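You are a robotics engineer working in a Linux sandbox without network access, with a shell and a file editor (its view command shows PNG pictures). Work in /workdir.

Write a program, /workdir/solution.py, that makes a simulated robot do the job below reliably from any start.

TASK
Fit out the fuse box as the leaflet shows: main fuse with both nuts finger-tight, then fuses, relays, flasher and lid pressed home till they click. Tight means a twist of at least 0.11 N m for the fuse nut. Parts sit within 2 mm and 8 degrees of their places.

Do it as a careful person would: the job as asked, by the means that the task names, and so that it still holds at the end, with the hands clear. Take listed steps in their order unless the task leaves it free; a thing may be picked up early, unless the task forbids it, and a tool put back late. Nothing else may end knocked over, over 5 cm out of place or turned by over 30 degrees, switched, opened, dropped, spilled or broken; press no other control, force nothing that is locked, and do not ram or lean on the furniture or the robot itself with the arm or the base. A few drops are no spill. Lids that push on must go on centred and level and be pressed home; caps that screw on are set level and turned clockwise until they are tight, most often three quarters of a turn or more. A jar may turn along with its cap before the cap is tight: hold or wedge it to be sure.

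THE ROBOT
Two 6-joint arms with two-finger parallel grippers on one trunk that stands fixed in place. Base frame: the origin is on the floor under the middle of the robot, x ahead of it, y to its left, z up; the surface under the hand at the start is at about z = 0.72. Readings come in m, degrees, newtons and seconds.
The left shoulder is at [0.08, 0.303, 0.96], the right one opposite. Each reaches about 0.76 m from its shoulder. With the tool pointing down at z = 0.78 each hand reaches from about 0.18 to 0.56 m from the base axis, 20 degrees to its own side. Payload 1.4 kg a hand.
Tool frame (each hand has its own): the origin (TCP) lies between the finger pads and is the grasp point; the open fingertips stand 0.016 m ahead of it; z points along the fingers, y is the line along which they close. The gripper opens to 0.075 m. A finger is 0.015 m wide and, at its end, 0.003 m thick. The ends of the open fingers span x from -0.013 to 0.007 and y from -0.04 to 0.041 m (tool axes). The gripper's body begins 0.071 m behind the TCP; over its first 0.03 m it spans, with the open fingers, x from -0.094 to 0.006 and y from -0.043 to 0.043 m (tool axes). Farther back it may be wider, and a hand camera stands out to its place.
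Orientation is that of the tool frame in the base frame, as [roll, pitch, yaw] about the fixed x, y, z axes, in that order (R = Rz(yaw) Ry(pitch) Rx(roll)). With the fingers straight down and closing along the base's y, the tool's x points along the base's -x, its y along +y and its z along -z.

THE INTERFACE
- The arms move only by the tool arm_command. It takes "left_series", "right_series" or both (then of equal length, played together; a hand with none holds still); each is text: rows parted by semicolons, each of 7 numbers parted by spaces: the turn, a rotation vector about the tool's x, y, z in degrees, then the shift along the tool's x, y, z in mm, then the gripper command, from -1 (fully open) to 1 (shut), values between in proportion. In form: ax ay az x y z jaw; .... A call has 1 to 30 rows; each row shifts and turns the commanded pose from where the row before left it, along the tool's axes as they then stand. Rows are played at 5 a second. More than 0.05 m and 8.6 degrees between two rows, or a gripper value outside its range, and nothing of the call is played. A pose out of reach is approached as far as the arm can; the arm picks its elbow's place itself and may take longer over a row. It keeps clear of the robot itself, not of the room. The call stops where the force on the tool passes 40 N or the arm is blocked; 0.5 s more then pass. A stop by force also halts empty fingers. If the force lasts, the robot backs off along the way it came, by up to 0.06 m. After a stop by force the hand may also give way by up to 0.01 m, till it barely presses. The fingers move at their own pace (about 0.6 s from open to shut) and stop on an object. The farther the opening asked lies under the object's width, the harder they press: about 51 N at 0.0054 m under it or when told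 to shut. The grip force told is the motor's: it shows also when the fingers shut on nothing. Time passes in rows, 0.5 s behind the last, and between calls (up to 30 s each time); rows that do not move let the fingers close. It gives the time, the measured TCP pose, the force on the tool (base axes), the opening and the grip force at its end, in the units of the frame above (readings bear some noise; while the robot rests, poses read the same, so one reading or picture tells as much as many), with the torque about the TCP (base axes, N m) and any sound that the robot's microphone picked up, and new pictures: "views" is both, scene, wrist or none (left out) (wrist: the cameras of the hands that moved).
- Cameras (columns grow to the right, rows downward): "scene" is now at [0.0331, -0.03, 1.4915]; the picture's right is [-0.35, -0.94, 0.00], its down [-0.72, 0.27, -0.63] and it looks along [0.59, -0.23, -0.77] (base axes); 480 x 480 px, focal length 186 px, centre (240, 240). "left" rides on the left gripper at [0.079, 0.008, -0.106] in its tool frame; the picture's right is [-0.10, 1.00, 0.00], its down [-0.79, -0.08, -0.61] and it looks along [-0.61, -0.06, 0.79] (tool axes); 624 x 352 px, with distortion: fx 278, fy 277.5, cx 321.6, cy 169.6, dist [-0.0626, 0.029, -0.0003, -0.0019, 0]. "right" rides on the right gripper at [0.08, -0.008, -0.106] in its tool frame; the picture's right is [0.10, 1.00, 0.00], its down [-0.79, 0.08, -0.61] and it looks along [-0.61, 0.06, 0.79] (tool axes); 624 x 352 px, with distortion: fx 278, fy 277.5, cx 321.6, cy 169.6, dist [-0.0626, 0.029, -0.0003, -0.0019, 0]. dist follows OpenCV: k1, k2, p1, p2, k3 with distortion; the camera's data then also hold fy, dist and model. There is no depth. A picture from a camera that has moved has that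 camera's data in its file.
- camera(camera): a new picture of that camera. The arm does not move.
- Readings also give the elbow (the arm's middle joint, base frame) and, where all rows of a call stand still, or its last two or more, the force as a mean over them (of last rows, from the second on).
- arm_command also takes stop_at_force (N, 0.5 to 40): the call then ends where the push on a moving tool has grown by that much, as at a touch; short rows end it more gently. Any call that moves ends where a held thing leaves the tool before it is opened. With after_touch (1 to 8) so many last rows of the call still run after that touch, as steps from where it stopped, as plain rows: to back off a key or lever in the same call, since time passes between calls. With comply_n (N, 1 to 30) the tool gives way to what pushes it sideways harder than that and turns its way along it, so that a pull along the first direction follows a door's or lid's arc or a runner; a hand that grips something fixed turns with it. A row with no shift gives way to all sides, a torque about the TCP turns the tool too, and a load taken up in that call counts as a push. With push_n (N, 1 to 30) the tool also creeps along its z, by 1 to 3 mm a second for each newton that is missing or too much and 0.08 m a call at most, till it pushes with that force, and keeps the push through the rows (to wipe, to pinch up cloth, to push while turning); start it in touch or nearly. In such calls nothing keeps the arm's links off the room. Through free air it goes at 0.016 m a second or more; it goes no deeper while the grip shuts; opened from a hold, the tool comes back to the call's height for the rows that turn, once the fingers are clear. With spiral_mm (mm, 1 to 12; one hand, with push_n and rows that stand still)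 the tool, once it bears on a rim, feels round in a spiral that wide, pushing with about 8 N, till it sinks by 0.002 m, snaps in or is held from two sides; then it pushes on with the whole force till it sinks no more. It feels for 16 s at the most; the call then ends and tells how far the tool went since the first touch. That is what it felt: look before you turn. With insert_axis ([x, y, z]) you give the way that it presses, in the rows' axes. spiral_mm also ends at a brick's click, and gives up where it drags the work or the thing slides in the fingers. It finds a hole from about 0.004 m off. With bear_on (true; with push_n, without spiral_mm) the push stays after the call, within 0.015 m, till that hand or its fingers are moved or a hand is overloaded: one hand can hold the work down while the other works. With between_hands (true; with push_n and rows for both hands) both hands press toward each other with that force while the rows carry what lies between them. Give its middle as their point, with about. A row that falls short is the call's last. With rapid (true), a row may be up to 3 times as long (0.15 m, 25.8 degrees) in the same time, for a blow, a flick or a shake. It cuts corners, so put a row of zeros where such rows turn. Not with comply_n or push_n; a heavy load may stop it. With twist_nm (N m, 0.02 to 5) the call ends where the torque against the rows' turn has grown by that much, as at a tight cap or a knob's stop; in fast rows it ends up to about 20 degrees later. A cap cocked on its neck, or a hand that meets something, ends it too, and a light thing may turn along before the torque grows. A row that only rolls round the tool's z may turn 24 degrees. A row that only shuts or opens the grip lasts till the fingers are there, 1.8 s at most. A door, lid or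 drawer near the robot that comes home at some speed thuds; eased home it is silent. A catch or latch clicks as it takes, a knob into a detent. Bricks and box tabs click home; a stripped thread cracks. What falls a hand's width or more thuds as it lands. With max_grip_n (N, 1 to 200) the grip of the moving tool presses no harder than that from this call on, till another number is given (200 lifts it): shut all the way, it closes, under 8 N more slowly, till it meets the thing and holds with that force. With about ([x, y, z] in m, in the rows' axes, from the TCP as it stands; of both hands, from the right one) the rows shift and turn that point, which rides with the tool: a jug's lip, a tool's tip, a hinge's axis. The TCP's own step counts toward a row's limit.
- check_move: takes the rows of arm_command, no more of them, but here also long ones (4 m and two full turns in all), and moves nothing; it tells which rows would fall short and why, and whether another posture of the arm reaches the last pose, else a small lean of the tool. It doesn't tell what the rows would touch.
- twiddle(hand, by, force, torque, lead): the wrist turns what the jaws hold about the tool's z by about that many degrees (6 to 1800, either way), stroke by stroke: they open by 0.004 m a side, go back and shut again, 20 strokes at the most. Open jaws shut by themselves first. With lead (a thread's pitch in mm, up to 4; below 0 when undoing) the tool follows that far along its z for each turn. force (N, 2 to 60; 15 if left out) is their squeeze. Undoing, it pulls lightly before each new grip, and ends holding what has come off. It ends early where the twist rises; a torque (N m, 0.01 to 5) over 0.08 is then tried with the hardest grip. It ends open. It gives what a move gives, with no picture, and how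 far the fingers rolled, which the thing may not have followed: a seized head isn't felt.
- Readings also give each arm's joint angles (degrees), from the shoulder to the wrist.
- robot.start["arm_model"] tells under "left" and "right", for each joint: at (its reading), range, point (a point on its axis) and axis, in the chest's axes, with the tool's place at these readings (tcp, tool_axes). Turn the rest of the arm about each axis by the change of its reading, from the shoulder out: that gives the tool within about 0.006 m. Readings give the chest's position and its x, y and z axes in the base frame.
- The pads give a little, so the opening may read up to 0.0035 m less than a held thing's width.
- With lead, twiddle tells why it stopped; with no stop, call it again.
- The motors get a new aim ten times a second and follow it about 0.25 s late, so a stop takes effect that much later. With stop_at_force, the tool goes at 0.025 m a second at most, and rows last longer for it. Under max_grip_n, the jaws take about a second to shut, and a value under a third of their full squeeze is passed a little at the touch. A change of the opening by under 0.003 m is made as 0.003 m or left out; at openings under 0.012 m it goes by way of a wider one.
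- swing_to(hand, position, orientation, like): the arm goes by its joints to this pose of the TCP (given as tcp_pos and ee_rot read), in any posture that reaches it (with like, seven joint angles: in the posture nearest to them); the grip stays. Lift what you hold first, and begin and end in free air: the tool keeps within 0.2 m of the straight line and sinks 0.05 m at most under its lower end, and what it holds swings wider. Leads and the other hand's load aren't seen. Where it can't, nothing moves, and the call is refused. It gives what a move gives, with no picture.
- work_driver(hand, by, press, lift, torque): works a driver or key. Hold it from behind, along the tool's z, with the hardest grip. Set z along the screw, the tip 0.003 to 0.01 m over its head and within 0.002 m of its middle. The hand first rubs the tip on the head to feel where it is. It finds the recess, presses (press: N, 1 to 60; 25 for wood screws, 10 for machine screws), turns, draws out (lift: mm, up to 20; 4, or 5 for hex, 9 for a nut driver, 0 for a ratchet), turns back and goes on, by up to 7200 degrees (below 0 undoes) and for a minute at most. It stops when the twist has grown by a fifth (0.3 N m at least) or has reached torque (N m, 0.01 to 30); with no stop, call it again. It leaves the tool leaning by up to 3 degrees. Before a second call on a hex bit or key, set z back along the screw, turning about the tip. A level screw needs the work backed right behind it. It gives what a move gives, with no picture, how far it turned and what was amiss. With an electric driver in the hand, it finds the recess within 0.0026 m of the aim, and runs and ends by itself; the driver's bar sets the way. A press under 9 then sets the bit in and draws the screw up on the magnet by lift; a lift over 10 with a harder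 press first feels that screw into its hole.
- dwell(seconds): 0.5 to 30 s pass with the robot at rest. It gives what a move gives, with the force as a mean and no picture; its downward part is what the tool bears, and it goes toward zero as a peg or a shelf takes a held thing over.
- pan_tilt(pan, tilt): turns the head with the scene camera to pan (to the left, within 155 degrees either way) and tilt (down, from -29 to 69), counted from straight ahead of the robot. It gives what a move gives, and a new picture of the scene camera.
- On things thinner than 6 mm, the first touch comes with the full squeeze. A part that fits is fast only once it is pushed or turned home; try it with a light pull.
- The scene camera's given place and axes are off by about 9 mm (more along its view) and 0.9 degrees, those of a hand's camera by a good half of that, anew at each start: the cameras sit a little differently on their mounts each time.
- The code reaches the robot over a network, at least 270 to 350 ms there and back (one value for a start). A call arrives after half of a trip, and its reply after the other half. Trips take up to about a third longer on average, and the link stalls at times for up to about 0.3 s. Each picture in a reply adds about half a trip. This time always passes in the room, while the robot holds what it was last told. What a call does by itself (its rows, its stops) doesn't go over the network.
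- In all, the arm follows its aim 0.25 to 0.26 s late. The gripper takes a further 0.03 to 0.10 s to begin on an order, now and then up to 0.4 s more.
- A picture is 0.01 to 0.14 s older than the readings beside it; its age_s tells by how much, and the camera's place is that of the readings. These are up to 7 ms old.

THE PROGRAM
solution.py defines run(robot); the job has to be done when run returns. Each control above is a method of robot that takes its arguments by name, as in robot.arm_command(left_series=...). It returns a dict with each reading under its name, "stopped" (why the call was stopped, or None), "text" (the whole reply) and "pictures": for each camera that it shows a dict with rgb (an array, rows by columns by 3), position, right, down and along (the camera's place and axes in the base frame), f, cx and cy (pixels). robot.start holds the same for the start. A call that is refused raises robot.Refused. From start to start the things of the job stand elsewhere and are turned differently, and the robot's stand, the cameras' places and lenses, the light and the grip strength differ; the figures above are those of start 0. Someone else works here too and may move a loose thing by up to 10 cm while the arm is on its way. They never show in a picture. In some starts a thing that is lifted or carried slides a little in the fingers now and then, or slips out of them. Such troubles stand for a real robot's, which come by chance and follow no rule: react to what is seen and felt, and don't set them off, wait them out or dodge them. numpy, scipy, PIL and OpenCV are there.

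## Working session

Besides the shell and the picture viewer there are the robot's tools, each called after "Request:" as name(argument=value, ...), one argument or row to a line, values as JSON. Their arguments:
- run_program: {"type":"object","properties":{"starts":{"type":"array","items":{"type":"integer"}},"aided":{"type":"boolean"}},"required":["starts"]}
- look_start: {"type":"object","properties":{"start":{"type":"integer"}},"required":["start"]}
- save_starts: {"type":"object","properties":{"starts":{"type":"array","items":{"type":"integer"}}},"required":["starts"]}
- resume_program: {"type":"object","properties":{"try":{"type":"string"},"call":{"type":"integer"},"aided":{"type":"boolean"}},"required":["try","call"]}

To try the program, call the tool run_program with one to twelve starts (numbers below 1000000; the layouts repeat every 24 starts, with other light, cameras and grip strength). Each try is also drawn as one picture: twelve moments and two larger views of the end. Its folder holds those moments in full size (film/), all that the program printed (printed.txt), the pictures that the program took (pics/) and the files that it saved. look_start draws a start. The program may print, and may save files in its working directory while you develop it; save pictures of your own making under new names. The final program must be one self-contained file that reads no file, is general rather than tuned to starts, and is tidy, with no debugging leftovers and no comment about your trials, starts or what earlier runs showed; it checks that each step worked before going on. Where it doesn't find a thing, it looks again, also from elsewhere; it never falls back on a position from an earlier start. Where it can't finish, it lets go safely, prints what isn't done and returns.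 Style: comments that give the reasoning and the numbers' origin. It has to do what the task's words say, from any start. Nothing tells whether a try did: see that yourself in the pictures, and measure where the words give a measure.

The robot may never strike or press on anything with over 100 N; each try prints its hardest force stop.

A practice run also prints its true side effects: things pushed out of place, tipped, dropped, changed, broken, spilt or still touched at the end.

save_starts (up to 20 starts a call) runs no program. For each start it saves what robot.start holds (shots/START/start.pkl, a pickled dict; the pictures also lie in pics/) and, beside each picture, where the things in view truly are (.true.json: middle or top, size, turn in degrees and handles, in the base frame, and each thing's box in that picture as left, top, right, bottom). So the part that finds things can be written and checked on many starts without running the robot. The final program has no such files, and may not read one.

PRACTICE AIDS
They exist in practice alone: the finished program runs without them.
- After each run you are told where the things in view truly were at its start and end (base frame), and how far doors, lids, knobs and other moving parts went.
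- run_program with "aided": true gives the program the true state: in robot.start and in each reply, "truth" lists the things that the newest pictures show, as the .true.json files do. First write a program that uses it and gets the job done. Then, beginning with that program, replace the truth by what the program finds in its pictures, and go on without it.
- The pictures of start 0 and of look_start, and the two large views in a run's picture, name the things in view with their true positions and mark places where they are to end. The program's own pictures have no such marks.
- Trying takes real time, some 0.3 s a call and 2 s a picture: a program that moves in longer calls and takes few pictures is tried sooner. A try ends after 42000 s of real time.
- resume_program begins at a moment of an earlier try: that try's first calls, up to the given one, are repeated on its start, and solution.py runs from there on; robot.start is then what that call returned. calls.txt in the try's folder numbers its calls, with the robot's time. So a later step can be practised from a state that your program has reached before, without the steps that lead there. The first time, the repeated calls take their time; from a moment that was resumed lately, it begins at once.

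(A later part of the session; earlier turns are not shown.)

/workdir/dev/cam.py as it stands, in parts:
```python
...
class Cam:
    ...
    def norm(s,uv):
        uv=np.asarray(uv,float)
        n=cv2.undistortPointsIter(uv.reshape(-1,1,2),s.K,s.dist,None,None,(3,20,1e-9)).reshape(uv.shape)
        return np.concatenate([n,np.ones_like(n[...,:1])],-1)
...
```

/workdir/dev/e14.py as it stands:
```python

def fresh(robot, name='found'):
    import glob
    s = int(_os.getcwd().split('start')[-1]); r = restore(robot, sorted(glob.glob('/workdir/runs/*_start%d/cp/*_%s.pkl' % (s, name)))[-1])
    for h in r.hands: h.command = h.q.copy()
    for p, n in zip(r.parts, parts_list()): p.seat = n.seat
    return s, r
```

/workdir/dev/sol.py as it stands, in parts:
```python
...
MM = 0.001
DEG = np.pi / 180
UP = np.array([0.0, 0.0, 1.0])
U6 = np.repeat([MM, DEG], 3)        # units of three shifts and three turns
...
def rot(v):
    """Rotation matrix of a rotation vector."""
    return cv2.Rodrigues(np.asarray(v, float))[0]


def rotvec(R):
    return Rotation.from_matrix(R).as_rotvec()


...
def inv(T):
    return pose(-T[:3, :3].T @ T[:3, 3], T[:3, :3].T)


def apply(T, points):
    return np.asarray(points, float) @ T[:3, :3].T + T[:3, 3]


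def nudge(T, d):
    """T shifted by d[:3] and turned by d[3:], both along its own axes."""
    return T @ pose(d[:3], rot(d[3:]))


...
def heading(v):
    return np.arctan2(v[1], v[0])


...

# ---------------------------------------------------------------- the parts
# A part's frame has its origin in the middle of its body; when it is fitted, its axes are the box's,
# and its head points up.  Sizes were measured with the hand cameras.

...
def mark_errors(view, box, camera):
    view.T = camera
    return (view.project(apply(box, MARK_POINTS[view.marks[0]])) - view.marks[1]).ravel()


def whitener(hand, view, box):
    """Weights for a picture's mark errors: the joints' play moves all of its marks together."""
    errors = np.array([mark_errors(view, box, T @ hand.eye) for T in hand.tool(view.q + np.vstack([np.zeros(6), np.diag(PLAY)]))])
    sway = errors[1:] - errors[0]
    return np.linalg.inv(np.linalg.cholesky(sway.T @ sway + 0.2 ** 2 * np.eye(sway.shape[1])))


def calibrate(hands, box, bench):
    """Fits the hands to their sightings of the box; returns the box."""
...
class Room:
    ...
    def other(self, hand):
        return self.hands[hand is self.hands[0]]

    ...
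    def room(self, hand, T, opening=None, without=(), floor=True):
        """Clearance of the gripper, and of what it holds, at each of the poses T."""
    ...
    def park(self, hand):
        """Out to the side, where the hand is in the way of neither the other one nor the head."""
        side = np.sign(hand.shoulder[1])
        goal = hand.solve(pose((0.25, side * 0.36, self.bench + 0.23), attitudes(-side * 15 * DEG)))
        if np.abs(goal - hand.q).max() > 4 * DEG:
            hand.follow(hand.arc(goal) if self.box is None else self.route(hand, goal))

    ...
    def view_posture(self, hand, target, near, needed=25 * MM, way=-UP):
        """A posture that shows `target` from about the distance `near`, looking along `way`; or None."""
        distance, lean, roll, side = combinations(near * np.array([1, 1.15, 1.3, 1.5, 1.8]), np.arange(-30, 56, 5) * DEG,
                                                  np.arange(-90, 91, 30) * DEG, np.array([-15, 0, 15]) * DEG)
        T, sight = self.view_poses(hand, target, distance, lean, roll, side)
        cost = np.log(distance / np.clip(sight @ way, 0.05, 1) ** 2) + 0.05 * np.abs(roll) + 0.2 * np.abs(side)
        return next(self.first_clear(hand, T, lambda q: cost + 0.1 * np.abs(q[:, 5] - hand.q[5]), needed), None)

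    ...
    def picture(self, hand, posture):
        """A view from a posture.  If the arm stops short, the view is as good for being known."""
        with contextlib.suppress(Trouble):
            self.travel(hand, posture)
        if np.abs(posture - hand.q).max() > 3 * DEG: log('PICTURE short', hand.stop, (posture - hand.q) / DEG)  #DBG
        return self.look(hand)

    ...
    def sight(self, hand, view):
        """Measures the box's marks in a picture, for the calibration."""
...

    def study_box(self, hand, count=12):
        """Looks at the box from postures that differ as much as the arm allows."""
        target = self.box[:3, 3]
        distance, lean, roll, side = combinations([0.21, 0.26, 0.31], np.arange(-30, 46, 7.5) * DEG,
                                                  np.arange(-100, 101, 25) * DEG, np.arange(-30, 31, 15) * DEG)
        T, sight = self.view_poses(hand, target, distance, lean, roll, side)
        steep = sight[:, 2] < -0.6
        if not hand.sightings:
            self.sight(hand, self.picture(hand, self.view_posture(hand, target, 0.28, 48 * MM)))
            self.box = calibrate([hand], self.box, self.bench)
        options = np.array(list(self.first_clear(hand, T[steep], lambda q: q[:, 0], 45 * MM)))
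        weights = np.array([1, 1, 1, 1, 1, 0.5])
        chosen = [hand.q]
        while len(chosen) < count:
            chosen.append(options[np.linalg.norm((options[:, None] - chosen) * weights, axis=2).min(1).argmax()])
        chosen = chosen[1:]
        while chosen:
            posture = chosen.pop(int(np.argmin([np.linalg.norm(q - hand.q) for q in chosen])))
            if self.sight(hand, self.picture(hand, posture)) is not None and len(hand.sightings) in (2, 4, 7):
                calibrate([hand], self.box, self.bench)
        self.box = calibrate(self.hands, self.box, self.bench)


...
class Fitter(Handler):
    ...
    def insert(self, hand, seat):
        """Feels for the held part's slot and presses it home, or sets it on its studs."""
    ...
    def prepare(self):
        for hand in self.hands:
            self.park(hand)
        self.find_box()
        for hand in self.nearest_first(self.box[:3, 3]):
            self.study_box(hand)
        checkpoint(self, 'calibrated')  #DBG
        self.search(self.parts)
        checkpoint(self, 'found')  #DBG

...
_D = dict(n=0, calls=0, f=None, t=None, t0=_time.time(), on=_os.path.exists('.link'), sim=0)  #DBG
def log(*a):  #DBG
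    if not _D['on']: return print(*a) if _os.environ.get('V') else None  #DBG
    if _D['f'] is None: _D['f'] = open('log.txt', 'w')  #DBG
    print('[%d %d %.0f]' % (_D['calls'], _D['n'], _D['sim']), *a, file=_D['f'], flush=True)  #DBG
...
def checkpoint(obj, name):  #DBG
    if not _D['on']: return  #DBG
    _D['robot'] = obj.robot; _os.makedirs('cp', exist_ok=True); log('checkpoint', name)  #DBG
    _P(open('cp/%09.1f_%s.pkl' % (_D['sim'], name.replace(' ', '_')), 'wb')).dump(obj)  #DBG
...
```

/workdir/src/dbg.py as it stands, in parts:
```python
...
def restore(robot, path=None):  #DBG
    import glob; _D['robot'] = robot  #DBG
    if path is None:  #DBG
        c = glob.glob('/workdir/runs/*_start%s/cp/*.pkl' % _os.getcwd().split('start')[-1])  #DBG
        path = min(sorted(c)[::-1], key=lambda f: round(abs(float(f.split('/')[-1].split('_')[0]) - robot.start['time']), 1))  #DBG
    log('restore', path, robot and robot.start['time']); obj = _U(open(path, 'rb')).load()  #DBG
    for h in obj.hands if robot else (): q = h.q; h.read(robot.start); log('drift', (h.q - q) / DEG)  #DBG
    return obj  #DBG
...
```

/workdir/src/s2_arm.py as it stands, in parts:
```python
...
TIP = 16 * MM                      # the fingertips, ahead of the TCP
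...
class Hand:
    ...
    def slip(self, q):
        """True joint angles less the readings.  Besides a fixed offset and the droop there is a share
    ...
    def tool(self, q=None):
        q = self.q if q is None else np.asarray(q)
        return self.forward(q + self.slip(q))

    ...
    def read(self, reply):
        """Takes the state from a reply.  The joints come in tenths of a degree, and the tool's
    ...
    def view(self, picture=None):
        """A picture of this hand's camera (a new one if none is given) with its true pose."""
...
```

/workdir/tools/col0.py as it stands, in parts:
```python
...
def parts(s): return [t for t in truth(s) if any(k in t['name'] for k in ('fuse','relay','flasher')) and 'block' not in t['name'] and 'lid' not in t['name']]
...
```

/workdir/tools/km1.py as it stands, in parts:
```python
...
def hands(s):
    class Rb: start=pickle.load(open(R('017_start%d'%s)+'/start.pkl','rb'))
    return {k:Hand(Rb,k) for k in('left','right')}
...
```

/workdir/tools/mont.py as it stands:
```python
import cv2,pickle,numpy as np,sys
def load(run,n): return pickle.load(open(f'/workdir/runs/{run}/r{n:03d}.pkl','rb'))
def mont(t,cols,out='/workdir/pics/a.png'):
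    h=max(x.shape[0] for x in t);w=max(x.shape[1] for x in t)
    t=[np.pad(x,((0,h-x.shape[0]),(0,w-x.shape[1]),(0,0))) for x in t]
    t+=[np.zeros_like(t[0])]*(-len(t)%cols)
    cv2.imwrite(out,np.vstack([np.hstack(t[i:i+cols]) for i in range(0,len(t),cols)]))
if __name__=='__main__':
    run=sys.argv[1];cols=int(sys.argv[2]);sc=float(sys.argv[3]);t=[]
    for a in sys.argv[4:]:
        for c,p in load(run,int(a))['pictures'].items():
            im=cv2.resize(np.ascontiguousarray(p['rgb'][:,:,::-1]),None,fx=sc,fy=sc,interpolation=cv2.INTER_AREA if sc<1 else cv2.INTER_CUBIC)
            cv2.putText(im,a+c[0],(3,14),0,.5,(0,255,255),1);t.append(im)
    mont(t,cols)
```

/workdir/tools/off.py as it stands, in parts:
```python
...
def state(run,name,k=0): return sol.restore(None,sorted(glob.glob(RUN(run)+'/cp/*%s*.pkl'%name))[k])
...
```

View /workdir/pics/a.png

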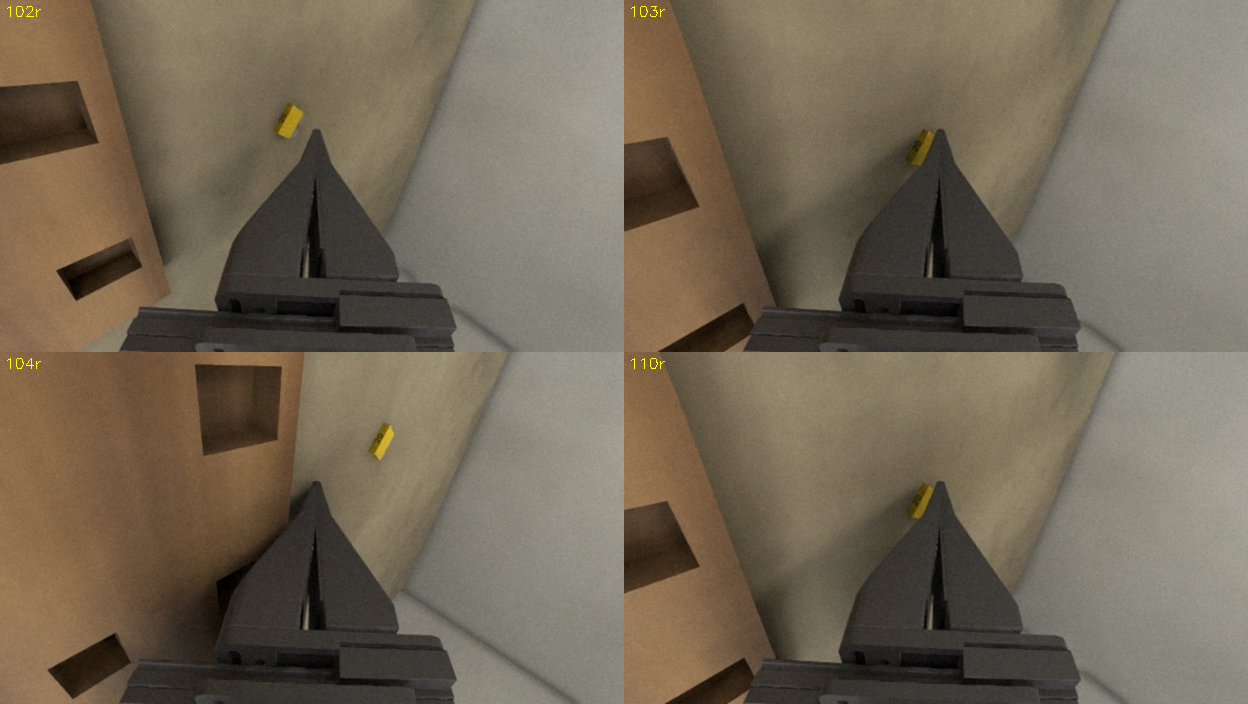

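```bash
cd /workdir && cat src/s4_cal.py; cat > /tmp/a.py <<'E'
import sys; sys.path.insert(0,'/workdir/tools')
from off import *
for s in (11,12,10,3,16,18,19,23):
  r=state('036_start%d'%s,'found')
  for h in r.hands:
    print(s,h.side,h.errors[:6]/DEG,h.foot/MM,h.tilt[:2]/DEG,'elbows',np.sort([v.q[2]/DEG for v in h.sightings]).round()[:4], [(h.slip(np.array([6,88,e,16,87,88])*DEG)/DEG)[2].round(1) for e in (60,40,30,24)])
r=state('036_start11','found'); print(r.parts[16].T[:3,3])
E
python3 /tmp/a.py; grep -l "0.76" shots/11/pics/*.true.json; python3 - <<'E'
import json,glob
for f in glob.glob('/workdir/shots/11/pics/*.true.json')+glob.glob('/workdir/shots/11/*.true.json'):
    d=json.load(open(f)); d=d if isinstance(d,list) else list(d.values())[0]
    print([ (t['name'],t.get('centre',t.get('middle'))) for t in d if 'twenty' in t['name']])
E
```

```text
# ---------------------------------------------------------------- calibration
# The readings are some degrees and millimetres off, anew at each start.  Pictures of the box from a
# dozen postures give each joint's error, the camera's place on the gripper and the box's pose.

# Spread of the unknowns: those of `Hand.set_errors`; the box's x, y, z and yaw.
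ARM_SPREAD = np.r_[np.array([0.22, 0.27, 0.27, 2.5, 1.5, 2]) * DEG, np.array([3, 3, 5]) * MM, [0.33 * DEG] * 3,
                   np.array([1.7, 2, 1.3]) * MM, [0.25 * DEG] * 2]
BOX_SPREAD = np.array([30 * MM, 30 * MM, 0.5 * MM, 6 * DEG])
PLAY = np.array([0.1, 0.04, 0.04, 0.06, 0.08, 0.08]) * DEG     # of each joint, unseen by its motor


def mark_errors(view, box, camera):
    view.T = camera
    return (view.project(apply(box, MARK_POINTS[view.marks[0]])) - view.marks[1]).ravel()


def whitener(hand, view, box):
    """Weights for a picture's mark errors: the joints' play moves all of its marks together."""
    errors = np.array([mark_errors(view, box, T @ hand.eye) for T in hand.tool(view.q + np.vstack([np.zeros(6), np.diag(PLAY)]))])
    sway = errors[1:] - errors[0]
    return np.linalg.inv(np.linalg.cholesky(sway.T @ sway + 0.2 ** 2 * np.eye(sway.shape[1])))


def calibrate(hands, box, bench):
    """Fits the hands to their sightings of the box; returns the box."""
    hands = [hand for hand in hands if hand.sightings]
    weights = [[whitener(hand, view, box) for view in hand.sightings] for hand in hands]
    origin = shift(z=bench + BOX_HEIGHT - box[2, 3]) @ box

    def unpack(x):
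        for hand, errors in zip(hands, x[4:].reshape(len(hands), -1)):
            hand.set_errors(errors * ARM_SPREAD)
        d = x[:4] * BOX_SPREAD
        return origin @ shift(*d[:3]) @ turn(z=d[3])

    def misfit(x):
        box, parts = unpack(x), [x]
        for hand, weight in zip(hands, weights):
            cameras = hand.tool([view.q for view in hand.sightings]) @ hand.eye
            parts += [W @ mark_errors(view, box, T) for view, W, T in zip(hand.sightings, weight, cameras)]
        return np.concatenate(parts)

    start = np.concatenate([np.zeros(4)] + [hand.errors / ARM_SPREAD for hand in hands])
    fit = least_squares(misfit, start, loss="soft_l1", f_scale=2.5, max_nfev=8, ftol=1e-3)
    box = unpack(fit.x)
    for hand in hands: log('cal', hand.side, len(hand.sightings), hand.errors / np.repeat([DEG, MM, DEG, MM, DEG], [6, 3, 3, 3, 2]), box[:3, 3] / MM, '%.2f %.2f' % (heading(box[:, 0]) / DEG, fit.fun.std()))  #DBG
    return box
11 left [ 0.04  0.23 -0.04  1.47  2.92  0.34] [ 7.56 -0.58 -1.38] [ 0.07 -0.98] elbows [53. 54. 55. 68.] [np.float64(-3.7), np.float64(-6.5), np.float64(-8.4), np.float64(-8.4)]
11 right [ 0.02  0.04  0.16 -2.88 -1.34 -2.2 ] [-10.29   1.14   0.47] [-0.27 -1.18] elbows [38. 39. 43. 43.] [np.float64(6.3), np.float64(9.0), np.float64(9.0), np.float64(9.0)]
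12 left [-0.01 -0.09  0.15 -2.51 -2.99  0.72] [-8.3   2.51  0.65] [ 0.23 -0.78] elbows [37. 39. 40. 46.] [np.float64(5.3), np.float64(8.9), np.float64(8.9), np.float64(8.9)]
12 right [-0.01 -0.03  0.01 -3.17 -1.91 -1.75] [-11.56  -0.21   0.32] [-0.32 -1.01] elbows [38. 39. 45. 58.] [np.float64(6.7), np.float64(8.8), np.float64(8.8), np.float64(8.8)]
10 left [ 0.    0.07  0.04  3.92 -0.52  1.63] [18.23  1.57 -3.91] [-0.12 -1.03] elbows [43. 47. 57. 58.] [np.float64(-8.4), np.float64(-8.4), np.float64(-8.4), np.float64(-8.4)]
10 right [ 0.13  0.03 -0.43 -2.    0.66  1.69] [-7.37 -1.51  0.05] [ 0.1  -0.67] elbows [37. 41. 44. 47.] [np.float64(4.0), np.float64(7.3), np.float64(8.4), np.float64(8.4)]
3 left [ 0.04  0.19 -0.15  3.53  2.42  0.01] [15.15 -1.88 -3.02] [ 0.06 -0.89] elbows [39. 43. 45. 61.] [np.float64(-8.2), np.float64(-8.6), np.float64(-8.6), np.float64(-8.6)]
3 right [ 0.1  -0.18  0.04  2.42 -1.48 -2.28] [10.16  0.02 -3.37] [ 0.05 -0.81] elbows [37. 48. 76. 77.] [np.float64(-5.4), np.float64(-8.4), np.float64(-8.4), np.float64(-8.4)]
16 left [-0.09  0.07 -0.02  1.18 -2.66  0.39] [ 6.1   2.57 -1.94] [ 0.12 -0.71] elbows [46. 50. 51. 52.] [np.float64(-3.0), np.float64(-5.1), np.float64(-7.9), np.float64(-8.4)]
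16 right [-0.18  0.29 -0.24  4.63 -0.3   1.53] [18.78 -0.23 -4.  ] [-0.25 -0.86] elbows [48. 49. 59. 84.] [np.float64(-8.6), np.float64(-8.6), np.float64(-8.6), np.float64(-8.6)]
18 left [-0.12  0.34  0.19  2.22  1.02  2.55] [10.77  1.88 -2.8 ] [ 0.01 -1.07] elbows [74. 75. 93. 95.] [np.float64(-5.2), np.float64(-8.2), np.float64(-8.2), np.float64(-8.2)]
18 right [-0.03  0.15  0.41 -2.54 -2.96 -0.15] [-9.58 -1.25  0.82] [-0.28 -1.24] elbows [37. 50. 53. 55.] [np.float64(6.4), np.float64(9.2), np.float64(9.2), np.float64(9.2)]
19 left [ 0.05 -0.1   0.08 -4.26  0.25 -2.88] [-15.95   0.67   1.6 ] [-0.23 -0.94] elbows [37. 43. 56. 57.] [np.float64(8.9), np.float64(8.9), np.float64(8.9), np.float64(8.9)]
19 right [-0.06  0.18 -0.08  1.01  0.52  1.55] [ 5.86  0.05 -2.06] [ 0.02 -1.03] elbows [40. 42. 52. 67.] [np.float64(-2.9), np.float64(-5.0), np.float64(-7.6), np.float64(-8.5)]
23 left [-0.13  0.15 -0.15 -0.97 -1.11 -0.14] [-3.44  0.24  0.26] [-0.13 -0.68] elbows [45. 45. 48. 56.] [np.float64(2.2), np.float64(3.8), np.float64(5.8), np.float64(8.3)]
23 right [-0.27 -0.08  0.08  1.31 -0.64  0.36] [ 6.63 -0.55 -2.38] [ 0.13 -0.78] elbows [45. 55. 72. 76.] [np.float64(-3.3), np.float64(-5.7), np.float64(-8.3), np.float64(-8.3)]
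[ 0.76 -0.17  0.72]Traceback (most recent call last):
  File "<stdin>", line 4, in <module>
TypeError: 'float' object is not iterable
```

```bash
cd /workdir && cat > dev/e17.py <<'E'

def run(robot):
    s, r = fresh(robot); _D['limit'] = 9 * 60
    rng = np.random.default_rng(s)
    try:
      for hand in r.hands:
        r.park(r.other(hand))
        q = rng.uniform(hand.limits[:, 0] + 0.1, hand.limits[:, 1] - 0.1, (60000, 6)); q[:, 2] = rng.uniform(21, 36, len(q)) * DEG
        q[:, 0] = hand.sightings[0].q[0] + rng.uniform(-35, 35, len(q)) * DEG
        q = q[((q > hand.limits[:, 0] + .1) & (q < hand.limits[:, 1] - .1)).all(1)]
        C = hand.tool(q) @ hand.eye; d = r.box[:3, 3] - C[:, :3, 3]; n = np.linalg.norm(d, axis=1)
        ok = (n < 0.33) & (n > 0.15) & (d[:, 2] / n < -0.55) & ((d * (C[:, :3, 2] - 0.15 * C[:, :3, 1])).sum(1) / n > 0.97)
        q = q[ok][:400]; q = q[r.room(hand, hand.tool(q)) > 0.04][:14]
        log(hand.side, ok.sum(), len(q))
        for p in sorted(q, key=lambda p: p[5]): r.sight(hand, r.picture(hand, p))
        checkpoint(r, 'stretch')
    except _Stop: pass
E
tools/build dev/e14.py dev/e17.py
```

```text
(no output)
```

Request:
run_program(
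  starts=[11,10,23],
)

```text
start 11: the program ran to its end; ended at 183 s after 88 calls; force stops 0; side effects: none; picture: runs/042_start11/film.png
truly, at the start (base frame, m): main fuse middle [0.376, 0.184, 0.726], turned -157.0 degrees; ten amp fuse middle [0.458, 0.093, 0.722], turned 142.0 degrees; fifteen amp fuse middle [0.439, 0.027, 0.722], turned 178.0 degrees; ten amp fuse middle [0.427, 0.125, 0.722], turned 43.0 degrees; thirty amp fuse middle [0.718, 0.154, 0.722], turned -165.0 degrees; fifteen amp fuse middle [0.654, -0.008, 0.722], turned 143.0 degrees; five amp fuse middle [0.333, 0.04, 0.722], turned 114.0 degrees; twenty amp fuse middle [0.41, 0.038, 0.722], turned -163.0 degrees; horn relay middle [0.565, -0.04, 0.737], turned -83.0 degrees; fan relay middle [0.53, 0.22, 0.737], turned 97.0 degrees; pump relay middle [0.633, -0.349, 0.734], turned -17.0 degrees; flasher unit middle [0.358, -0.16, 0.734], turned 94.0 degrees; cartridge fuse middle [0.5, -0.332, 0.726], turned 111.0 degrees; cartridge fuse middle [0.437, -0.024, 0.726], turned -107.0 degrees; fuse nut middle [0.548, 0.31, 0.725], turned 115.0 degrees; fuse nut middle [0.393, 0.059, 0.725], turned -14.0 degrees
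truly, at the end (base frame, m): main fuse middle [0.376, 0.184, 0.726], turned -157.0 degrees; ten amp fuse middle [0.458, 0.093, 0.722], turned 142.0 degrees; fifteen amp fuse middle [0.439, 0.027, 0.722], turned 178.0 degrees; ten amp fuse middle [0.427, 0.125, 0.722], turned 43.0 degrees; thirty amp fuse middle [0.718, 0.154, 0.722], turned -165.0 degrees; fifteen amp fuse middle [0.654, -0.008, 0.722], turned 143.0 degrees; twenty amp fuse middle [0.41, 0.038, 0.722], turned -163.0 degrees; horn relay middle [0.565, -0.04, 0.737], turned -83.0 degrees; fan relay middle [0.53, 0.22, 0.737], turned 97.0 degrees; flasher unit middle [0.358, -0.16, 0.734], turned 94.0 degrees; fuse nut middle [0.393, 0.059, 0.725], turned -14.0 degrees; fuse box lid middle [0.372, 0.375, 0.749], turned -5.0 degrees; fuse block middle [0.584, -0.159, 0.728], turned -83.0 degrees; fuse box leaflet middle [0.856, 0.204, 0.853], turned -79.0 degrees; long lead boot middle [0.442, 0.692, 0.728], turned 7.0 degrees

start 10: the program ran to its end; ended at 173 s after 86 calls; force stops 0; side effects: none; picture: runs/042_start10/film.png
truly, at the start (base frame, m): main fuse middle [0.422, 0.164, 0.726], turned 2.0 degrees; ten amp fuse middle [0.281, -0.294, 0.722], turned -150.0 degrees; fifteen amp fuse middle [0.376, 0.018, 0.722], turned -173.0 degrees; twenty amp fuse middle [0.379, -0.297, 0.722], turned 146.0 degrees; ten amp fuse middle [0.646, -0.134, 0.722], turned -70.0 degrees; thirty amp fuse middle [0.494, -0.154, 0.722], turned 67.0 degrees; fifteen amp fuse middle [0.526, -0.134, 0.73], turned 159.0 degrees; five amp fuse middle [0.403, -0.111, 0.722], turned 71.0 degrees; twenty amp fuse middle [0.292, -0.023, 0.722], turned -80.0 degrees; horn relay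 middle [0.695, -0.232, 0.734], turned -118.0 degrees; fan relay middle [0.57, -0.453, 0.734], turned -119.0 degrees; pump relay middle [0.353, -0.169, 0.734], turned 3.0 degrees; flasher unit middle [0.322, -0.213, 0.734], turned 148.0 degrees; cartridge fuse middle [0.611, -0.026, 0.726], turned 17.0 degrees; fuse nut middle [0.585, 0.208, 0.725], turned 173.0 degrees; fuse nut middle [0.608, 0.024, 0.725], turned 49.0 degrees
truly, at the end (base frame, m): main fuse middle [0.422, 0.164, 0.726], turned 2.0 degrees; ten amp fuse middle [0.281, -0.294, 0.722], turned -150.0 degrees; fifteen amp fuse middle [0.376, 0.018, 0.722], turned -173.0 degrees; ten amp fuse middle [0.646, -0.134, 0.722], turned -70.0 degrees; thirty amp fuse middle [0.494, -0.154, 0.722], turned 67.0 degrees; fifteen amp fuse middle [0.526, -0.134, 0.73], turned 159.0 degrees; five amp fuse middle [0.403, -0.111, 0.722], turned 71.0 degrees; twenty amp fuse middle [0.292, -0.023, 0.722], turned -80.0 degrees; horn relay middle [0.695, -0.232, 0.734], turned -118.0 degrees; pump relay middle [0.353, -0.169, 0.734], turned 3.0 degrees; flasher unit middle [0.322, -0.213, 0.734], turned 148.0 degrees; cartridge fuse middle [0.253, -0.359, 0.726], turned 123.0 degrees; cartridge fuse middle [0.611, -0.026, 0.726], turned 17.0 degrees; fuse nut middle [0.585, 0.208, 0.725], turned 173.0 degrees; fuse nut middle [0.608, 0.024, 0.725], turned 49.0 degrees; fuse box lid middle [0.622, 0.375, 0.749], turned -106.0 degrees

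start 23: the program ran to its end; ended at 111 s after 56 calls; force stops 0; side effects: none; picture: runs/042_start23/film.png
truly, at the start (base frame, m): main fuse middle [0.301, 0.059, 0.726], turned -132.0 degrees; ten amp fuse middle [0.478, -0.374, 0.739], turned 13.0 degrees; fifteen amp fuse middle [0.396, -0.464, 0.722], turned 49.0 degrees; twenty amp fuse middle [0.677, -0.311, 0.722], turned 1.0 degrees; ten amp fuse middle [0.669, -0.123, 0.722], turned -98.0 degrees; thirty amp fuse middle [0.368, -0.101, 0.722], turned -70.0 degrees; fifteen amp fuse middle [0.276, -0.352, 0.722], turned -159.0 degrees; five amp fuse middle [0.46, -0.199, 0.722], turned 135.0 degrees; twenty amp fuse middle [0.534, -0.159, 0.729], turned -144.0 degrees; horn relay middle [0.29, -0.131, 0.734], turned -68.0 degrees; fan relay middle [0.585, -0.166, 0.734], turned -179.0 degrees; pump relay middle [0.595, -0.054, 0.734], turned 87.0 degrees; flasher unit middle [0.356, -0.293, 0.734], turned -135.0 degrees; cartridge fuse middle [0.421, -0.359, 0.726], turned 124.0 degrees; cartridge fuse middle [0.716, -0.182, 0.726], turned -158.0 degrees; fuse nut middle [0.554, 0.089, 0.725], turned -52.0 degrees
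truly, at the end (base frame, m): main fuse middle [0.301, 0.059, 0.726], turned -132.0 degrees; ten amp fuse middle [0.669, -0.123, 0.722], turned -98.0 degrees; thirty amp fuse middle [0.368, -0.101, 0.722], turned -70.0 degrees; twenty amp fuse middle [0.534, -0.159, 0.729], turned -144.0 degrees; horn relay middle [0.29, -0.131, 0.734], turned -68.0 degrees; fan relay middle [0.585, -0.166, 0.734], turned -179.0 degrees; pump relay middle [0.595, -0.054, 0.734], turned 87.0 degrees; flasher unit middle [0.356, -0.293, 0.734], turned -135.0 degrees; cartridge fuse middle [0.716, -0.182, 0.726], turned -158.0 degrees; fuse nut middle [0.554, 0.089, 0.725], turned -52.0 degrees; fuse nut middle [0.298, 0.256, 0.725], turned -174.0 degrees; fuse box lid middle [0.522, 0.247, 0.749], turned 97.0 degrees; fuse block middle [0.542, -0.305, 0.728], turned -77.0 degrees; long lead boot middle [0.312, 0.527, 0.728], turned 13.0 degrees; long lead boot middle [0.355, 0.537, 0.728], turned 13.0 degrees; short lead boot middle [0.254, 0.568, 0.728], turned -167.0 degrees
```

```bash
cd /workdir && cat > tools/km9.py <<'E'
import sys; sys.path.insert(0,'/workdir/tools')
from off import *
def tip_err(r,h,v):
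    T=h.tool(v.q); C=T@h.eye
    x=least_squares(lambda x: mark_errors(v,r.box,nudge(C,x*U6)),np.zeros(6)).x
    Tt=nudge(C,x*U6)@inv(h.eye); d=apply(Tt,(0,0,TIP))-apply(T,(0,0,TIP))
    R=rot(UP*heading(T[:3,3]-h.shoulder))
    return np.r_[d@R/MM, rotvec(Tt[:3,:3]@T[:3,:3].T)@R/DEG]
if __name__=='__main__':
  for s in (11,10,23):
    r=state('042_start%d'%s,'stretch',-1)
    for h in r.hands:
        V=sorted([v for v in h.sightings if v.q[2]<36.5*DEG],key=lambda v:v.q[2])
        print(s,h.side,len(V),'others rms',np.sqrt(np.mean([tip_err(r,h,v)**2 for v in h.sightings if v.q[2]>=36.5*DEG],0)))
        for v in V[::2]: print('   ',(v.q/DEG).round(),tip_err(r,h,v).round(1))
E
python3 tools/km9.py
```

```text
11 left 14 others rms [0.6  0.9  0.61 0.1  0.15 0.14]
    [24. 75. 17. 75. 90. 89.] [ 1.2  3.9  2.8  0.  -0.4  0.1]
    [ 32.  72.  26.  71. 112. -49.] [-0.1 -0.2 -0.   0.5  0.2  0.1]
    [ 40.  73.  27.  79. 114.  26.] [-0.5  0.2 -1.  -0.2 -0.1 -0. ]
    [ 32.  69.  28.  80.  96. -59.] [ 0.3  0.1 -0.3 -0.   0.3 -0.1]
    [19. 66. 31. 80. 72. 30.] [ 0.7  0.   0.2  0.3 -0.1  0. ]
    [ 39.  58.  32.  81. 108. -96.] [ 0.8 -1.9  0.   0.3  0.1 -0.1]
    [ 32.  61.  35.  76. 116. -41.] [ 0.4 -2.6  1.   0.3 -0.  -0.1]
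11 right 13 others rms [0.35 0.62 0.51 0.09 0.14 0.11]
    [  36.   77.   22.   58.   86. -107.] [-0.1 18.5 -1.4 -0.1  0.2  1.5]
    [19. 75. 28. 76. 30. 97.] [-1.  12.1 -1.8  0.1 -0.2  1.2]
    [20. 71. 29. 70. 46. -2.] [-1.1 10.1  0.3 -0.1  0.2  1. ]
    [  50.   62.   30.   71.  101. -100.] [-0.8  0.3  0.3  0.1 -0.6  0. ]
    [36. 69. 32. 57. 80. 71.] [-0.1  3.7  0.7  0.  -0.2  0.5]
    [18. 78. 33. 67. 45. 87.] [-0.6  8.8 -0.2  0.1 -0.   0.8]
    [ 55.  68.  35.  56. 113. 104.] [ 0.5  0.3  0.1 -0.  -0.   0.2]
10 left 14 others rms [0.27 0.79 0.41 0.21 0.13 0.09]
    [ 43.  75.  21.  75.  98. -26.] [ 1.3 -3.1 -1.2  0.1  0.1 -0.4]
    [ 52.  73.  26.  80. 132.  59.] [ 2.8  0.1 -0.4 -0.1 -0.3 -0.1]
    [ 30.  63.  28.  82.  89. -92.] [ 1.3 -2.7 -1.   0.1  0.1 -0.2]
    [24. 64. 29. 70. 64. 94.] [ 2.5 -1.7 -2.8 -0.2  0.7 -0.2]
    [43. 63. 30. 81. 97.  8.] [ 1.3 -1.1 -0.6  0.1 -0.1 -0.3]
    [ 55.  71.  33.  79. 114.  32.] [ 1.4  0.1  0.   0.  -0.3 -0.1]
    [16. 70. 36. 75. 38. 18.] [ 0.8 -2.5 -1.5  0.2  0.  -0.3]
10 right 14 others rms [0.25 0.75 0.56 0.18 0.08 0.09]
    [12. 71. 20. 82. 54. 97.] [-0.7  0.3 -0.3  0.2 -0.4  0.1]
    [29. 71. 27. 76. 82. 53.] [ 0.8  2.  -0.1 -0.  -0.   0.3]
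    [ 45.  64.  31.  78. 117.  72.] [ 0.2  1.   0.3 -0.   0.   0. ]
    [24. 57. 33. 79. 79. 97.] [-0.7  1.7 -0.1 -0.3 -0.5  0.2]
    [ 35.  63.  34.  80. 101. -93.] [ 0.6 -0.5 -1.6  0.2  0.1 -0. ]
    [ 52.  74.  35.  77. 145. -18.] [ 0.5 -0.7 -0.9 -0.1 -0.3 -0.2]
    [29. 60. 35. 79. 76. 52.] [ 0.3 -0.3 -0.1  0.5 -0.   0.2]
23 left 12 others rms [0.62 1.86 3.42 0.61 0.37 0.12]
    [ 41.  72.  19.  76. 106. -11.] [ 1.  -0.5  2.1  0.8 -0.3  0.3]
    [  49.   64.   24.   81.   97. -103.] [ 1.8 -2.1  0.7  0.5  0.3 -0.1]
    [ 41.  70.  29.  78.  94. -31.] [ 0.5 -0.4  1.5  0.9 -0.1  0.1]
    [ 53.  66.  33.  77. 112.  35.] [ 0.  -0.3  0.6 -0.1 -0.  -0.1]
    [24. 67. 34. 76. 60. 63.] [ 0.7 -0.5  0.5  0.4  0.3 -0. ]
    [32. 66. 35. 71. 67. 28.] [-0.  -0.8 -0.   0.3 -0.1 -0.1]
23 right 4 others rms [0.46 0.45 0.4  0.12 0.15 0.09]
    [ 32.  66.  30.  79. 104. -91.] [-0.3 -1.5 -0.5  0.5 -0.1 -0.3]
    [ 28.  63.  34.  81.  75. -69.] [-0.1 -0.8  0.1  0.2 -0.1 -0.1]
```

```bash
cd /workdir && tools/ed <<'E'
sub('s2','np.zeros(17)','np.zeros(18)','(3 shifts, 2 tilts)','(3 shifts, 3 turns)',
 '[0.3 * errors[4], 0.09','[0.3 * errors[4] - errors[17], 0.09','self.tilt = np.array([errors[15], errors[16] - 0.89 * DEG, 0])','self.tilt = errors[15:] - (0, 0.89 * DEG, 0)')
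sub('s4','[0.25 * DEG] * 2]','np.array([0.25, 0.25, 1.5]) * DEG]','[6, 3, 3, 3, 2]','[6, 3, 3, 3, 3]')
E
python3 - <<'E'
import re
p='/workdir/src/dbg.py'; s=open(p).read()
s=s.replace("    for h in obj.hands if robot else ()","    for h in obj.hands: h.errors = np.r_[h.errors, 0][:18]  #DBG\n    for h in obj.hands if robot else ()"); open(p,'w').write(s)
E
tools/build; cat > /tmp/a.py <<'E'
import sys; sys.path.insert(0,'/workdir/tools')
from km9 import *
for s in (11,10,23):
    r=state('042_start%d'%s,'stretch',-1)
    allv=[h.sightings for h in r.hands]
    for full in (0,1):
        for h,V in zip(r.hands,allv): h.sightings=V if full else V[:12]
        r.box=calibrate(r.hands,r.box,r.bench); r.box=calibrate(r.hands,r.box,r.bench)
        for h,V in zip(r.hands,allv):
            E=np.array([tip_err(r,h,v) for v in V]); m=np.array([v.q[2]<36.5*DEG for v in V])
            print(s,full,h.side[0],(h.errors[[0,1,2,3,4,5,15,16,17]]/DEG).round(1),(h.foot/MM).round(1),'bent',np.sqrt((E[~m]**2).mean(0))[:3],'stretched',np.sqrt((E[m]**2).mean(0))[:3])
E
python3 /tmp/a.py
```

```text
11 0 l [ 0.   0.2 -0.   1.4  2.9  0.3  0.1 -0.1 -0. ] [ 7.4 -0.4 -1.3] bent [0.24 0.56 0.29] stretched [0.69 2.08 0.99]
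11 0 r [ 0.   0.1  0.2 -2.9 -1.3 -2.2 -0.2 -0.3  0.1] [-10.3   1.9   0.5] bent [0.31 0.63 0.54] stretched [0.57 8.24 0.82]
11 1 l [-0.6  0.1  0.   1.4  2.9  0.2  0.1 -0.1 -0.2] [ 6.9 -3.1 -1.1] bent [0.29 0.55 0.35] stretched [0.43 1.32 0.78]
11 1 r [ 0.1  0.2  0.3 -3.1 -1.3 -2.3 -0.1 -0.3 -2.7] [-9.3  0.2  1.9] bent [0.42 0.62 0.64] stretched [0.56 0.94 0.57]
10 0 l [-0.   0.1  0.   3.9 -0.5  1.6 -0.1 -0.1 -0. ] [18.2  1.6 -3.9] bent [0.27 0.79 0.41] stretched [1.71 2.3  1.23]
10 0 r [ 0.1  0.  -0.4 -2.   0.7  1.7  0.1  0.2 -0. ] [-7.3 -1.5  0.1] bent [0.25 0.75 0.56] stretched [0.73 0.94 0.75]
10 1 l [ 0.9  0.3  0.1  3.8 -0.4  1.7 -0.2 -0.2  0.4] [17.8  2.7 -3.1] bent [0.44 0.75 0.43] stretched [0.5  0.81 0.41]
10 1 r [ 0.1  0.1 -0.4 -2.   0.6  1.7  0.2  0.1 -0.5] [-8.6 -0.8 -0.4] bent [0.25 0.8  0.5 ] stretched [0.79 0.87 0.62]
23 0 l [-0.   0.1 -0.1 -1.  -1.1 -0.2 -0.1  0.2  0.1] [-4.   0.1  0.3] bent [0.62 1.87 3.41] stretched [0.93 1.13 1.03]
23 0 r [-0.2 -0.1  0.1  1.3 -0.6  0.3  0.1  0.1 -0. ] [ 7.  -0.5 -2.4] bent [0.46 0.45 0.4 ] stretched [0.75 0.83 0.81]
23 1 l [-0.  -0.1  0.  -1.  -1.1 -0.   0.   0.1  0.1] [-2.7 -0.4  0.1] bent [0.54 1.74 3.59] stretched [0.54 0.66 0.52]
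23 1 r [-0.2 -0.1  0.1  1.3 -0.7  0.3  0.2  0.2 -0. ] [ 7.6 -0.9 -2.5] bent [0.45 0.49 0.41] stretched [0.62 0.83 0.76]
```

```bash
cd /workdir && tools/ed <<'E'
sub('s4','np.array([0.22, 0.27, 0.27, 2.5, 1.5, 2])','np.array([0.5, 0.27, 0.27, 2.5, 1.5, 2])','np.array([1.7, 2, 1.3]) * MM','np.array([1.7, 2.5, 1.3]) * MM')
cut('s5','    def study_box(self','\n\n# ---------------------------------------------------------------- the parts' if 0 else None,'''    def study_box(self, hand, bends, count):
        """Looks at the box from postures that differ as much as they can with the elbow within `bends`."""
        if not hand.sightings:
            self.sight(hand, self.picture(hand, self.view_posture(hand, self.box[:3, 3], 0.28, 48 * MM)))
            self.box = calibrate([hand], self.box, self.bench)
        ranges = hand.limits + np.array([6, -6]) * DEG
        ranges[0] = hand.zeros[0] + hand.signs[0] * heading(self.box[:3, 3] - hand.shoulder) + np.array([-30, 30]) * DEG
        ranges[2] = np.array(bends) * DEG
        q = np.random.default_rng(0).uniform(*ranges.T, (25000, 6)).clip(*(hand.limits + np.array([6, -6]) * DEG).T)
        cameras = hand.tool(q) @ hand.eye
        rays = self.box[:3, 3] - cameras[:, :3, 3]
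        (x, y, z), far = np.einsum("ni,nij->jn", rays, cameras[:, :3, :3]), np.linalg.norm(rays, axis=1)
        off = np.hypot(x / 0.5, (y + 0.1 * z) / 0.25) / z.clip(1e-3)        # from the part of the picture above the fingers
        fine = np.flatnonzero((off < 1.3) & (np.abs(far - 0.26) < 0.07) & (rays[:, 2] < -0.6 * far))
        q = q[fine[np.argsort(off[fine])[:300]]]
        q, chosen = q[self.room(hand, hand.tool(q)) > 45 * MM], [view.q for view in hand.sightings]
        for _ in range(min(count, len(q))):
            chosen.append(q[np.linalg.norm((q[:, None] - chosen) * (2, 1, 1, 1, 1, 0.5), axis=2).min(1).argmax()])
        chosen = chosen[len(hand.sightings):]
        while chosen:
            posture = chosen.pop(int(np.argmin([np.linalg.norm(q - hand.q) for q in chosen])))
            if self.sight(hand, self.picture(hand, posture)) is not None and len(hand.sightings) in (2, 4, 7):
                calibrate([hand], self.box, self.bench)
        self.box = calibrate(self.hands, self.box, self.bench)
''')
sub('s9','''            self.study_box(hand)
''','''            self.study_box(hand, (38, 135), 10)
            self.study_box(hand, (23, 30), 4)        # some errors show only when the arm is stretched
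''')
E
cat > /tmp/a.py <<'E'
import sys; sys.path.insert(0,'/workdir/tools')
from km9 import *
r=state('042_start23','stretch',-1); h=r.hands[0]
for v in h.sightings[:12]:
    e=tip_err(r,h,v)
    if abs(e).max()>2: print(v.n,(v.q/DEG).round(),e,v.marks[0])
for s in (11,10,23,3,16,18,19,12):
    r=state('036_start%d'%s,'calibrated'); sol.calibrate=lambda h,b,z:b
    for h in r.hands:
        Q=[]; r.picture=lambda h,p:Q.append(p); r.sight=lambda h,v:None
        t=time.time(); r.study_box(h,(38,135),10); n=len(Q); r.study_box(h,(23,30),4); Q=np.array(Q)
        print(s,h.side[0],n,len(Q),'%.1fs'%(time.time()-t),(Q.min(0)/DEG).round(),(Q.max(0)/DEG).round(),h.tool(Q)[:,:3,3].min(0),h.tool(Q)[:,:3,3].max(0))
E
python3 /tmp/a.py
```

```text
14 [ 54.  55.  45.  73. 106. -77.] [ 1.51 -2.31  0.71  0.64  0.46 -0.1 ] [ 1  2  3  4  5  6  7  8  9 10 11 12 13 14]
15 [ 21.  55.  48.  75.  57. -97.] [  0.92  -5.15 -11.67  -2.     1.2    0.14] [ 0  4  5  7  8  9 11]
16 [ 31.  31.  84.  46.  71. -60.] [-0.13  2.49  2.65  0.17  0.25 -0.1 ] [1 2 3 4 5 7 8]
25 [  28.   14.  123.    9.   67. -111.] [-0.96  1.65  2.6   0.31 -0.1   0.26] [0 1 2 3 4 7 8 9]
11 l 10 14 0.4s [  -1.   19.   27.  -57.   24. -105.] [ 50.  73. 135.  79. 156. 111.] [ 0.43 -0.05  0.87] [0.62 0.18 0.93]
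11 r 10 14 0.3s [  19.   33.   24.  -13.   38. -111.] [ 59.  75. 100.  77. 148. 111.] [ 0.38 -0.02  0.87] [0.56 0.18 0.94]
10 l 10 14 0.3s [  12.   31.   23.  -57.   24. -100.] [ 64.  76. 135.  79. 156. 111.] [ 0.38 -0.11  0.86] [0.54 0.06 0.93]
10 r 10 14 0.3s [   9.   13.   25.  -57.   30. -106.] [ 60.  71. 135.  76. 156. 111.] [ 0.38 -0.15  0.86] [0.55 0.1  0.94]
23 l 10 14 0.3s [  26.   13.   25.  -15.   57. -100.] [ 58.  71. 128.  82. 143. 111.] [ 0.34 -0.1   0.87] [0.49 0.04 0.91]
23 r 10 14 0.3s [   8.   11.   23.   -2.   37. -106.] [ 58.  76. 131.  80. 147. 111.] [ 0.41 -0.19  0.85] [0.57 0.07 0.96]
3 l 10 14 0.3s [  16.   22.   23.  -57.   24. -105.] [ 61.  76. 135.  80. 141. 111.] [ 0.35 -0.11  0.86] [0.56 0.06 0.93]
3 r 10 14 0.3s [   5.   13.   25.  -57.   21. -106.] [ 59.  71. 135.  82. 156. 111.] [ 0.37 -0.17  0.85] [0.57 0.08 0.94]
16 l 10 14 0.3s [  28.   33.   23.  -19.   43. -111.] [ 69.  75.  98.  81. 144. 109.] [ 0.37 -0.23  0.86] [ 0.52 -0.05  0.94]
16 r 10 14 0.4s [  -8.   11.   25.    4.   30. -106.] [ 25.  71. 131.  81. 115. 111.] [ 0.35 -0.31  0.85] [ 0.6  -0.08  0.92]Traceback (most recent call last):
  File "/tmp/a.py", line 11, in <module>
    t=time.time(); r.study_box(h,(38,135),10); n=len(Q); r.study_box(h,(23,30),4); Q=np.array(Q)
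                                                         ~~~~~~~~~~~^^^^^^^^^^^^^
  File "/workdir/dev/sol.py", line 1435, in study_box
    q, chosen = q[self.room(hand, hand.tool(q)) > 45 * MM], [view.q for view in hand.sightings]
                  ~~~~~~~~~^^^^^^^^^^^^^^^^^^^^
  File "/workdir/dev/sol.py", line 1294, in room
    room = clearances(T, points, radii, self.solids(without))
  File "/workdir/dev/sol.py", line 1244, in clearances
    low, high = world.min((0, 1)) - 0.1, world.max((0, 1)) + 0.1
                ~~~~~~~~~^^^^^^^^
    return umr_minimum(a, axis, None, out, keepdims, initial, where)
ValueError: zero-size array to reduction operation minimum which has no identity
```

```bash
cd /workdir && tools/ed <<'E'
sub('s5','low, high = world.min((0, 1)) - 0.1, world.max((0, 1)) + 0.1','low, high = world.min((0, 1), initial=9) - 0.1, world.max((0, 1), initial=-9) + 0.1',
 'np.array([-30, 30]) * DEG','np.array([-45, 45]) * DEG','(25000, 6)','(30000, 6)',
 '''        off = np.hypot(x / 0.5, (y + 0.1 * z) / 0.25) / z.clip(1e-3)        # from the part of the picture above the fingers
        fine = np.flatnonzero((off < 1.3) & (np.abs(far - 0.26) < 0.07) & (rays[:, 2] < -0.6 * far))
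        q = q[fine[np.argsort(off[fine])[:300]]]
''','''        off = np.hypot(x / 0.55, (y + 0.1 * z) / 0.27) / z.clip(1e-3)        # from the part of the picture above the fingers
        cost = np.max([off, np.abs(far - 0.25) / 0.1, (1 + rays[:, 2] / far) / 0.38], 0)
        q = q[np.argsort(cost)[:min(25 * count, (cost < 1.6).sum())]]
''')
E
cat >> /tmp/a.py <<'E'
import importlib
for s in (11,10,23,3,16,18,19,12):
    r=state('036_start%d'%s,'calibrated')
    for h in r.hands: print(s,h.side[0],np.array([np.sqrt(((whitener(h,v,r.box)@mark_errors(v,r.box,h.tool(v.q)@h.eye))**2).mean()) for v in h.sightings]).round(1),min(len(v.marks[0]) for v in h.sightings))
E
python3 /tmp/a.py | tail -n +5; sed -n '/^def sight_box/,$p' src/s3_box.py
```

```text
11 l 10 14 0.5s [ -14.    2.   25.  -81.   12. -109.] [ 51.  80. 130.  81. 165.  89.] [ 0.36 -0.    0.89] [0.59 0.26 1.  ]
11 r 10 14 0.5s [   3.    3.   23.  -55.   17. -106.] [ 69.  73. 134.  79. 152. 108.] [ 0.33 -0.14  0.88] [0.63 0.26 1.02]
10 l 10 14 0.5s [  -1.    7.   24.  -81.   12. -106.] [ 66.  71. 135.  80. 151. 108.] [ 0.31 -0.12  0.87] [0.54 0.16 0.98]
10 r 10 14 0.4s [ -12.   10.   25.  -81.    9. -109.] [ 63.  71. 135.  77. 151. 108.] [ 0.36 -0.19  0.86] [0.54 0.11 0.98]
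23 l 10 14 0.5s [   4.    7.   25.  -81.   12. -109.] [ 71.  71. 135.  81. 147. 108.] [ 0.29 -0.16  0.86] [0.54 0.17 1.02]
23 r 10 14 0.5s [-14.  -2.  24. -81.  12. -92.] [ 56.  75. 130.  81. 151. 111.] [ 0.28 -0.21  0.88] [0.61 0.09 1.  ]
3 l 10 14 0.4s [   3.    7.   25.  -81.   12. -103.] [ 70.  76. 135.  81. 144. 108.] [ 0.29 -0.15  0.87] [0.56 0.15 0.98]
3 r 10 14 0.5s [ -13.    7.   24.  -81.   12. -109.] [ 56.  71. 132.  81. 148. 107.] [ 0.37 -0.23  0.88] [0.58 0.06 0.98]
16 l 10 14 0.4s [  18.   21.   23.  -74.   15. -112.] [ 68.  72. 118.  81. 143. 111.] [ 0.33 -0.2   0.87] [0.59 0.01 1.03]
16 r 10 14 0.4s [ -30.   -2.   25.    4.   21. -109.] [ 40.  75. 131.  81. 165. 110.] [ 0.31 -0.33  0.86] [ 0.6  -0.11  1.  ]
18 l 10 12 0.4s [ -25.   -1.   24.   37.   20. -108.] [ 46.  66. 125.  82. 134. 111.] [0.29 0.01 0.85] [0.56 0.37 1.  ]
18 r 10 14 0.5s [  19.    3.   25.  -51.   13. -109.] [ 74.  76. 134.  80. 157. 109.] [ 0.31 -0.02  0.87] [0.54 0.24 1.01]
19 l 10 14 0.5s [   1.    3.   24.  -81.    9. -108.] [ 60.  75. 135.  80. 155. 104.] [ 0.42 -0.08  0.88] [0.63 0.14 1.  ]
19 r 10 14 0.5s [ -11.    7.   25.  -81.   12. -109.] [ 56.  80. 135.  81. 158. 108.] [ 0.34 -0.25  0.87] [0.59 0.03 0.99]
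12 l 10 14 0.5s [  -2.   19.   23.  -71.   17. -109.] [ 61.  81. 134.  79. 153. 107.] [ 0.4  -0.13  0.85] [0.7  0.17 0.98]
12 r 10 14 0.5s [  -8.    3.   24.  -55.    9. -102.] [ 55.  76. 134.  80. 164.  92.] [ 0.4  -0.24  0.88] [0.64 0.1  0.97]
11 l [0.7 0.7 0.7 0.8 0.7 0.7 0.7 0.5 0.7 0.8 0.5 0.5] 9
11 r [0.5 0.5 0.6 0.4 0.5 0.4 0.6 0.8 0.8 0.6 0.5 0.8] 8
10 l [0.5 0.6 0.5 0.5 0.7 0.7 0.4 0.4 0.5 0.4 0.4 0.6] 8
10 r [0.6 0.6 0.6 0.4 0.5 0.4 0.3 0.6 0.4 0.5 0.5 0.7] 9
23 l [0.7 3.6 1.5 0.4 0.4 0.4 0.4 0.6 0.5 0.4 0.5 1.7] 7
23 r [0.6 0.5 0.6 0.5 0.6 0.4 0.7 0.6 0.5 0.8 0.5 0.4] 8
3 l [0.4 1.  0.6 0.3 0.3 0.3 0.3 0.4 0.4 0.4 0.5 1.2] 8
3 r [0.6 0.6 0.5 0.4 0.6 0.6 0.6 0.4 0.6 0.6 0.5 0.4] 9
16 l [0.4 0.5 0.5 0.5 0.3 0.3 0.3 0.5 0.5 0.4 0.3 0.6] 10
16 r [0.6 0.4 0.5 0.4 0.8 1.  0.5 0.5 0.4 0.5 0.5 0.9] 8
18 l [0.6 0.5 0.5 0.6 0.5 0.4 0.5 0.4 0.6 0.6 1.1 0.6] 7
18 r [0.5 0.4 0.5 0.4 0.4 0.5 0.4 0.5 0.5 0.5 0.5 0.7] 10
19 l [0.7 1.5 0.6 0.5 0.3 0.5 0.4 0.5 0.3 0.5 0.5 0.5] 10
19 r [0.5 0.8 0.4 0.5 0.5 0.5 0.5 0.4 0.5 0.5 0.4 0.3] 9
12 l [0.4 0.5 0.5 0.5 0.5 0.4 0.5 0.4 0.7 0.7 0.6 0.6] 10
12 r [0.5 0.6 0.3 0.5 0.4 0.7 0.5 0.6 0.6 0.6 0.7 0.7] 10
def sight_box(view, box, covers=(), loose=False):
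    """The box's pose as this view has it, starting from `box`; None if too few marks fit.

    `covers` are convex bodies in the box frame that may hide marks.  With `loose` the start is
    taken to be rough in all six degrees of freedom; otherwise height and tilt are trusted more.
    """
    prior = np.array([20, 20, 20, 100, 100, 100] if loose else [4, 4, 1.0, 5, 5, 15]) * MM
    d = np.zeros(6)
    for margin in (4.0, 3.5, 3.0, 2.8, 2.8) if loose else (3.3, 2.8, 2.8):
        seen = nudge(box, d)
        free = view.free * view.outside([apply(seen, body) for body in [post.corners for post in POSTS] + list(covers)])
        marks, uv = measure_marks(view, seen, free, margin)
        if len(marks) < 2:
            return None
        fit = least_squares(lambda x: np.r_[(view.project(apply(nudge(box, x * prior), MARK_POINTS[marks])) - uv).ravel() / 0.3, x],
                            d / prior, loss="soft_l1", max_nfev=15)
        d = fit.x * prior
    good = np.linalg.norm(fit.fun[:-6].reshape(-1, 2), axis=1) < 2.5
    view.marks = marks[good], uv[good]
    if good.sum() < max(7 if loose else 2, 0.6 * len(marks)):
        return None
    return nudge(box, d)
```

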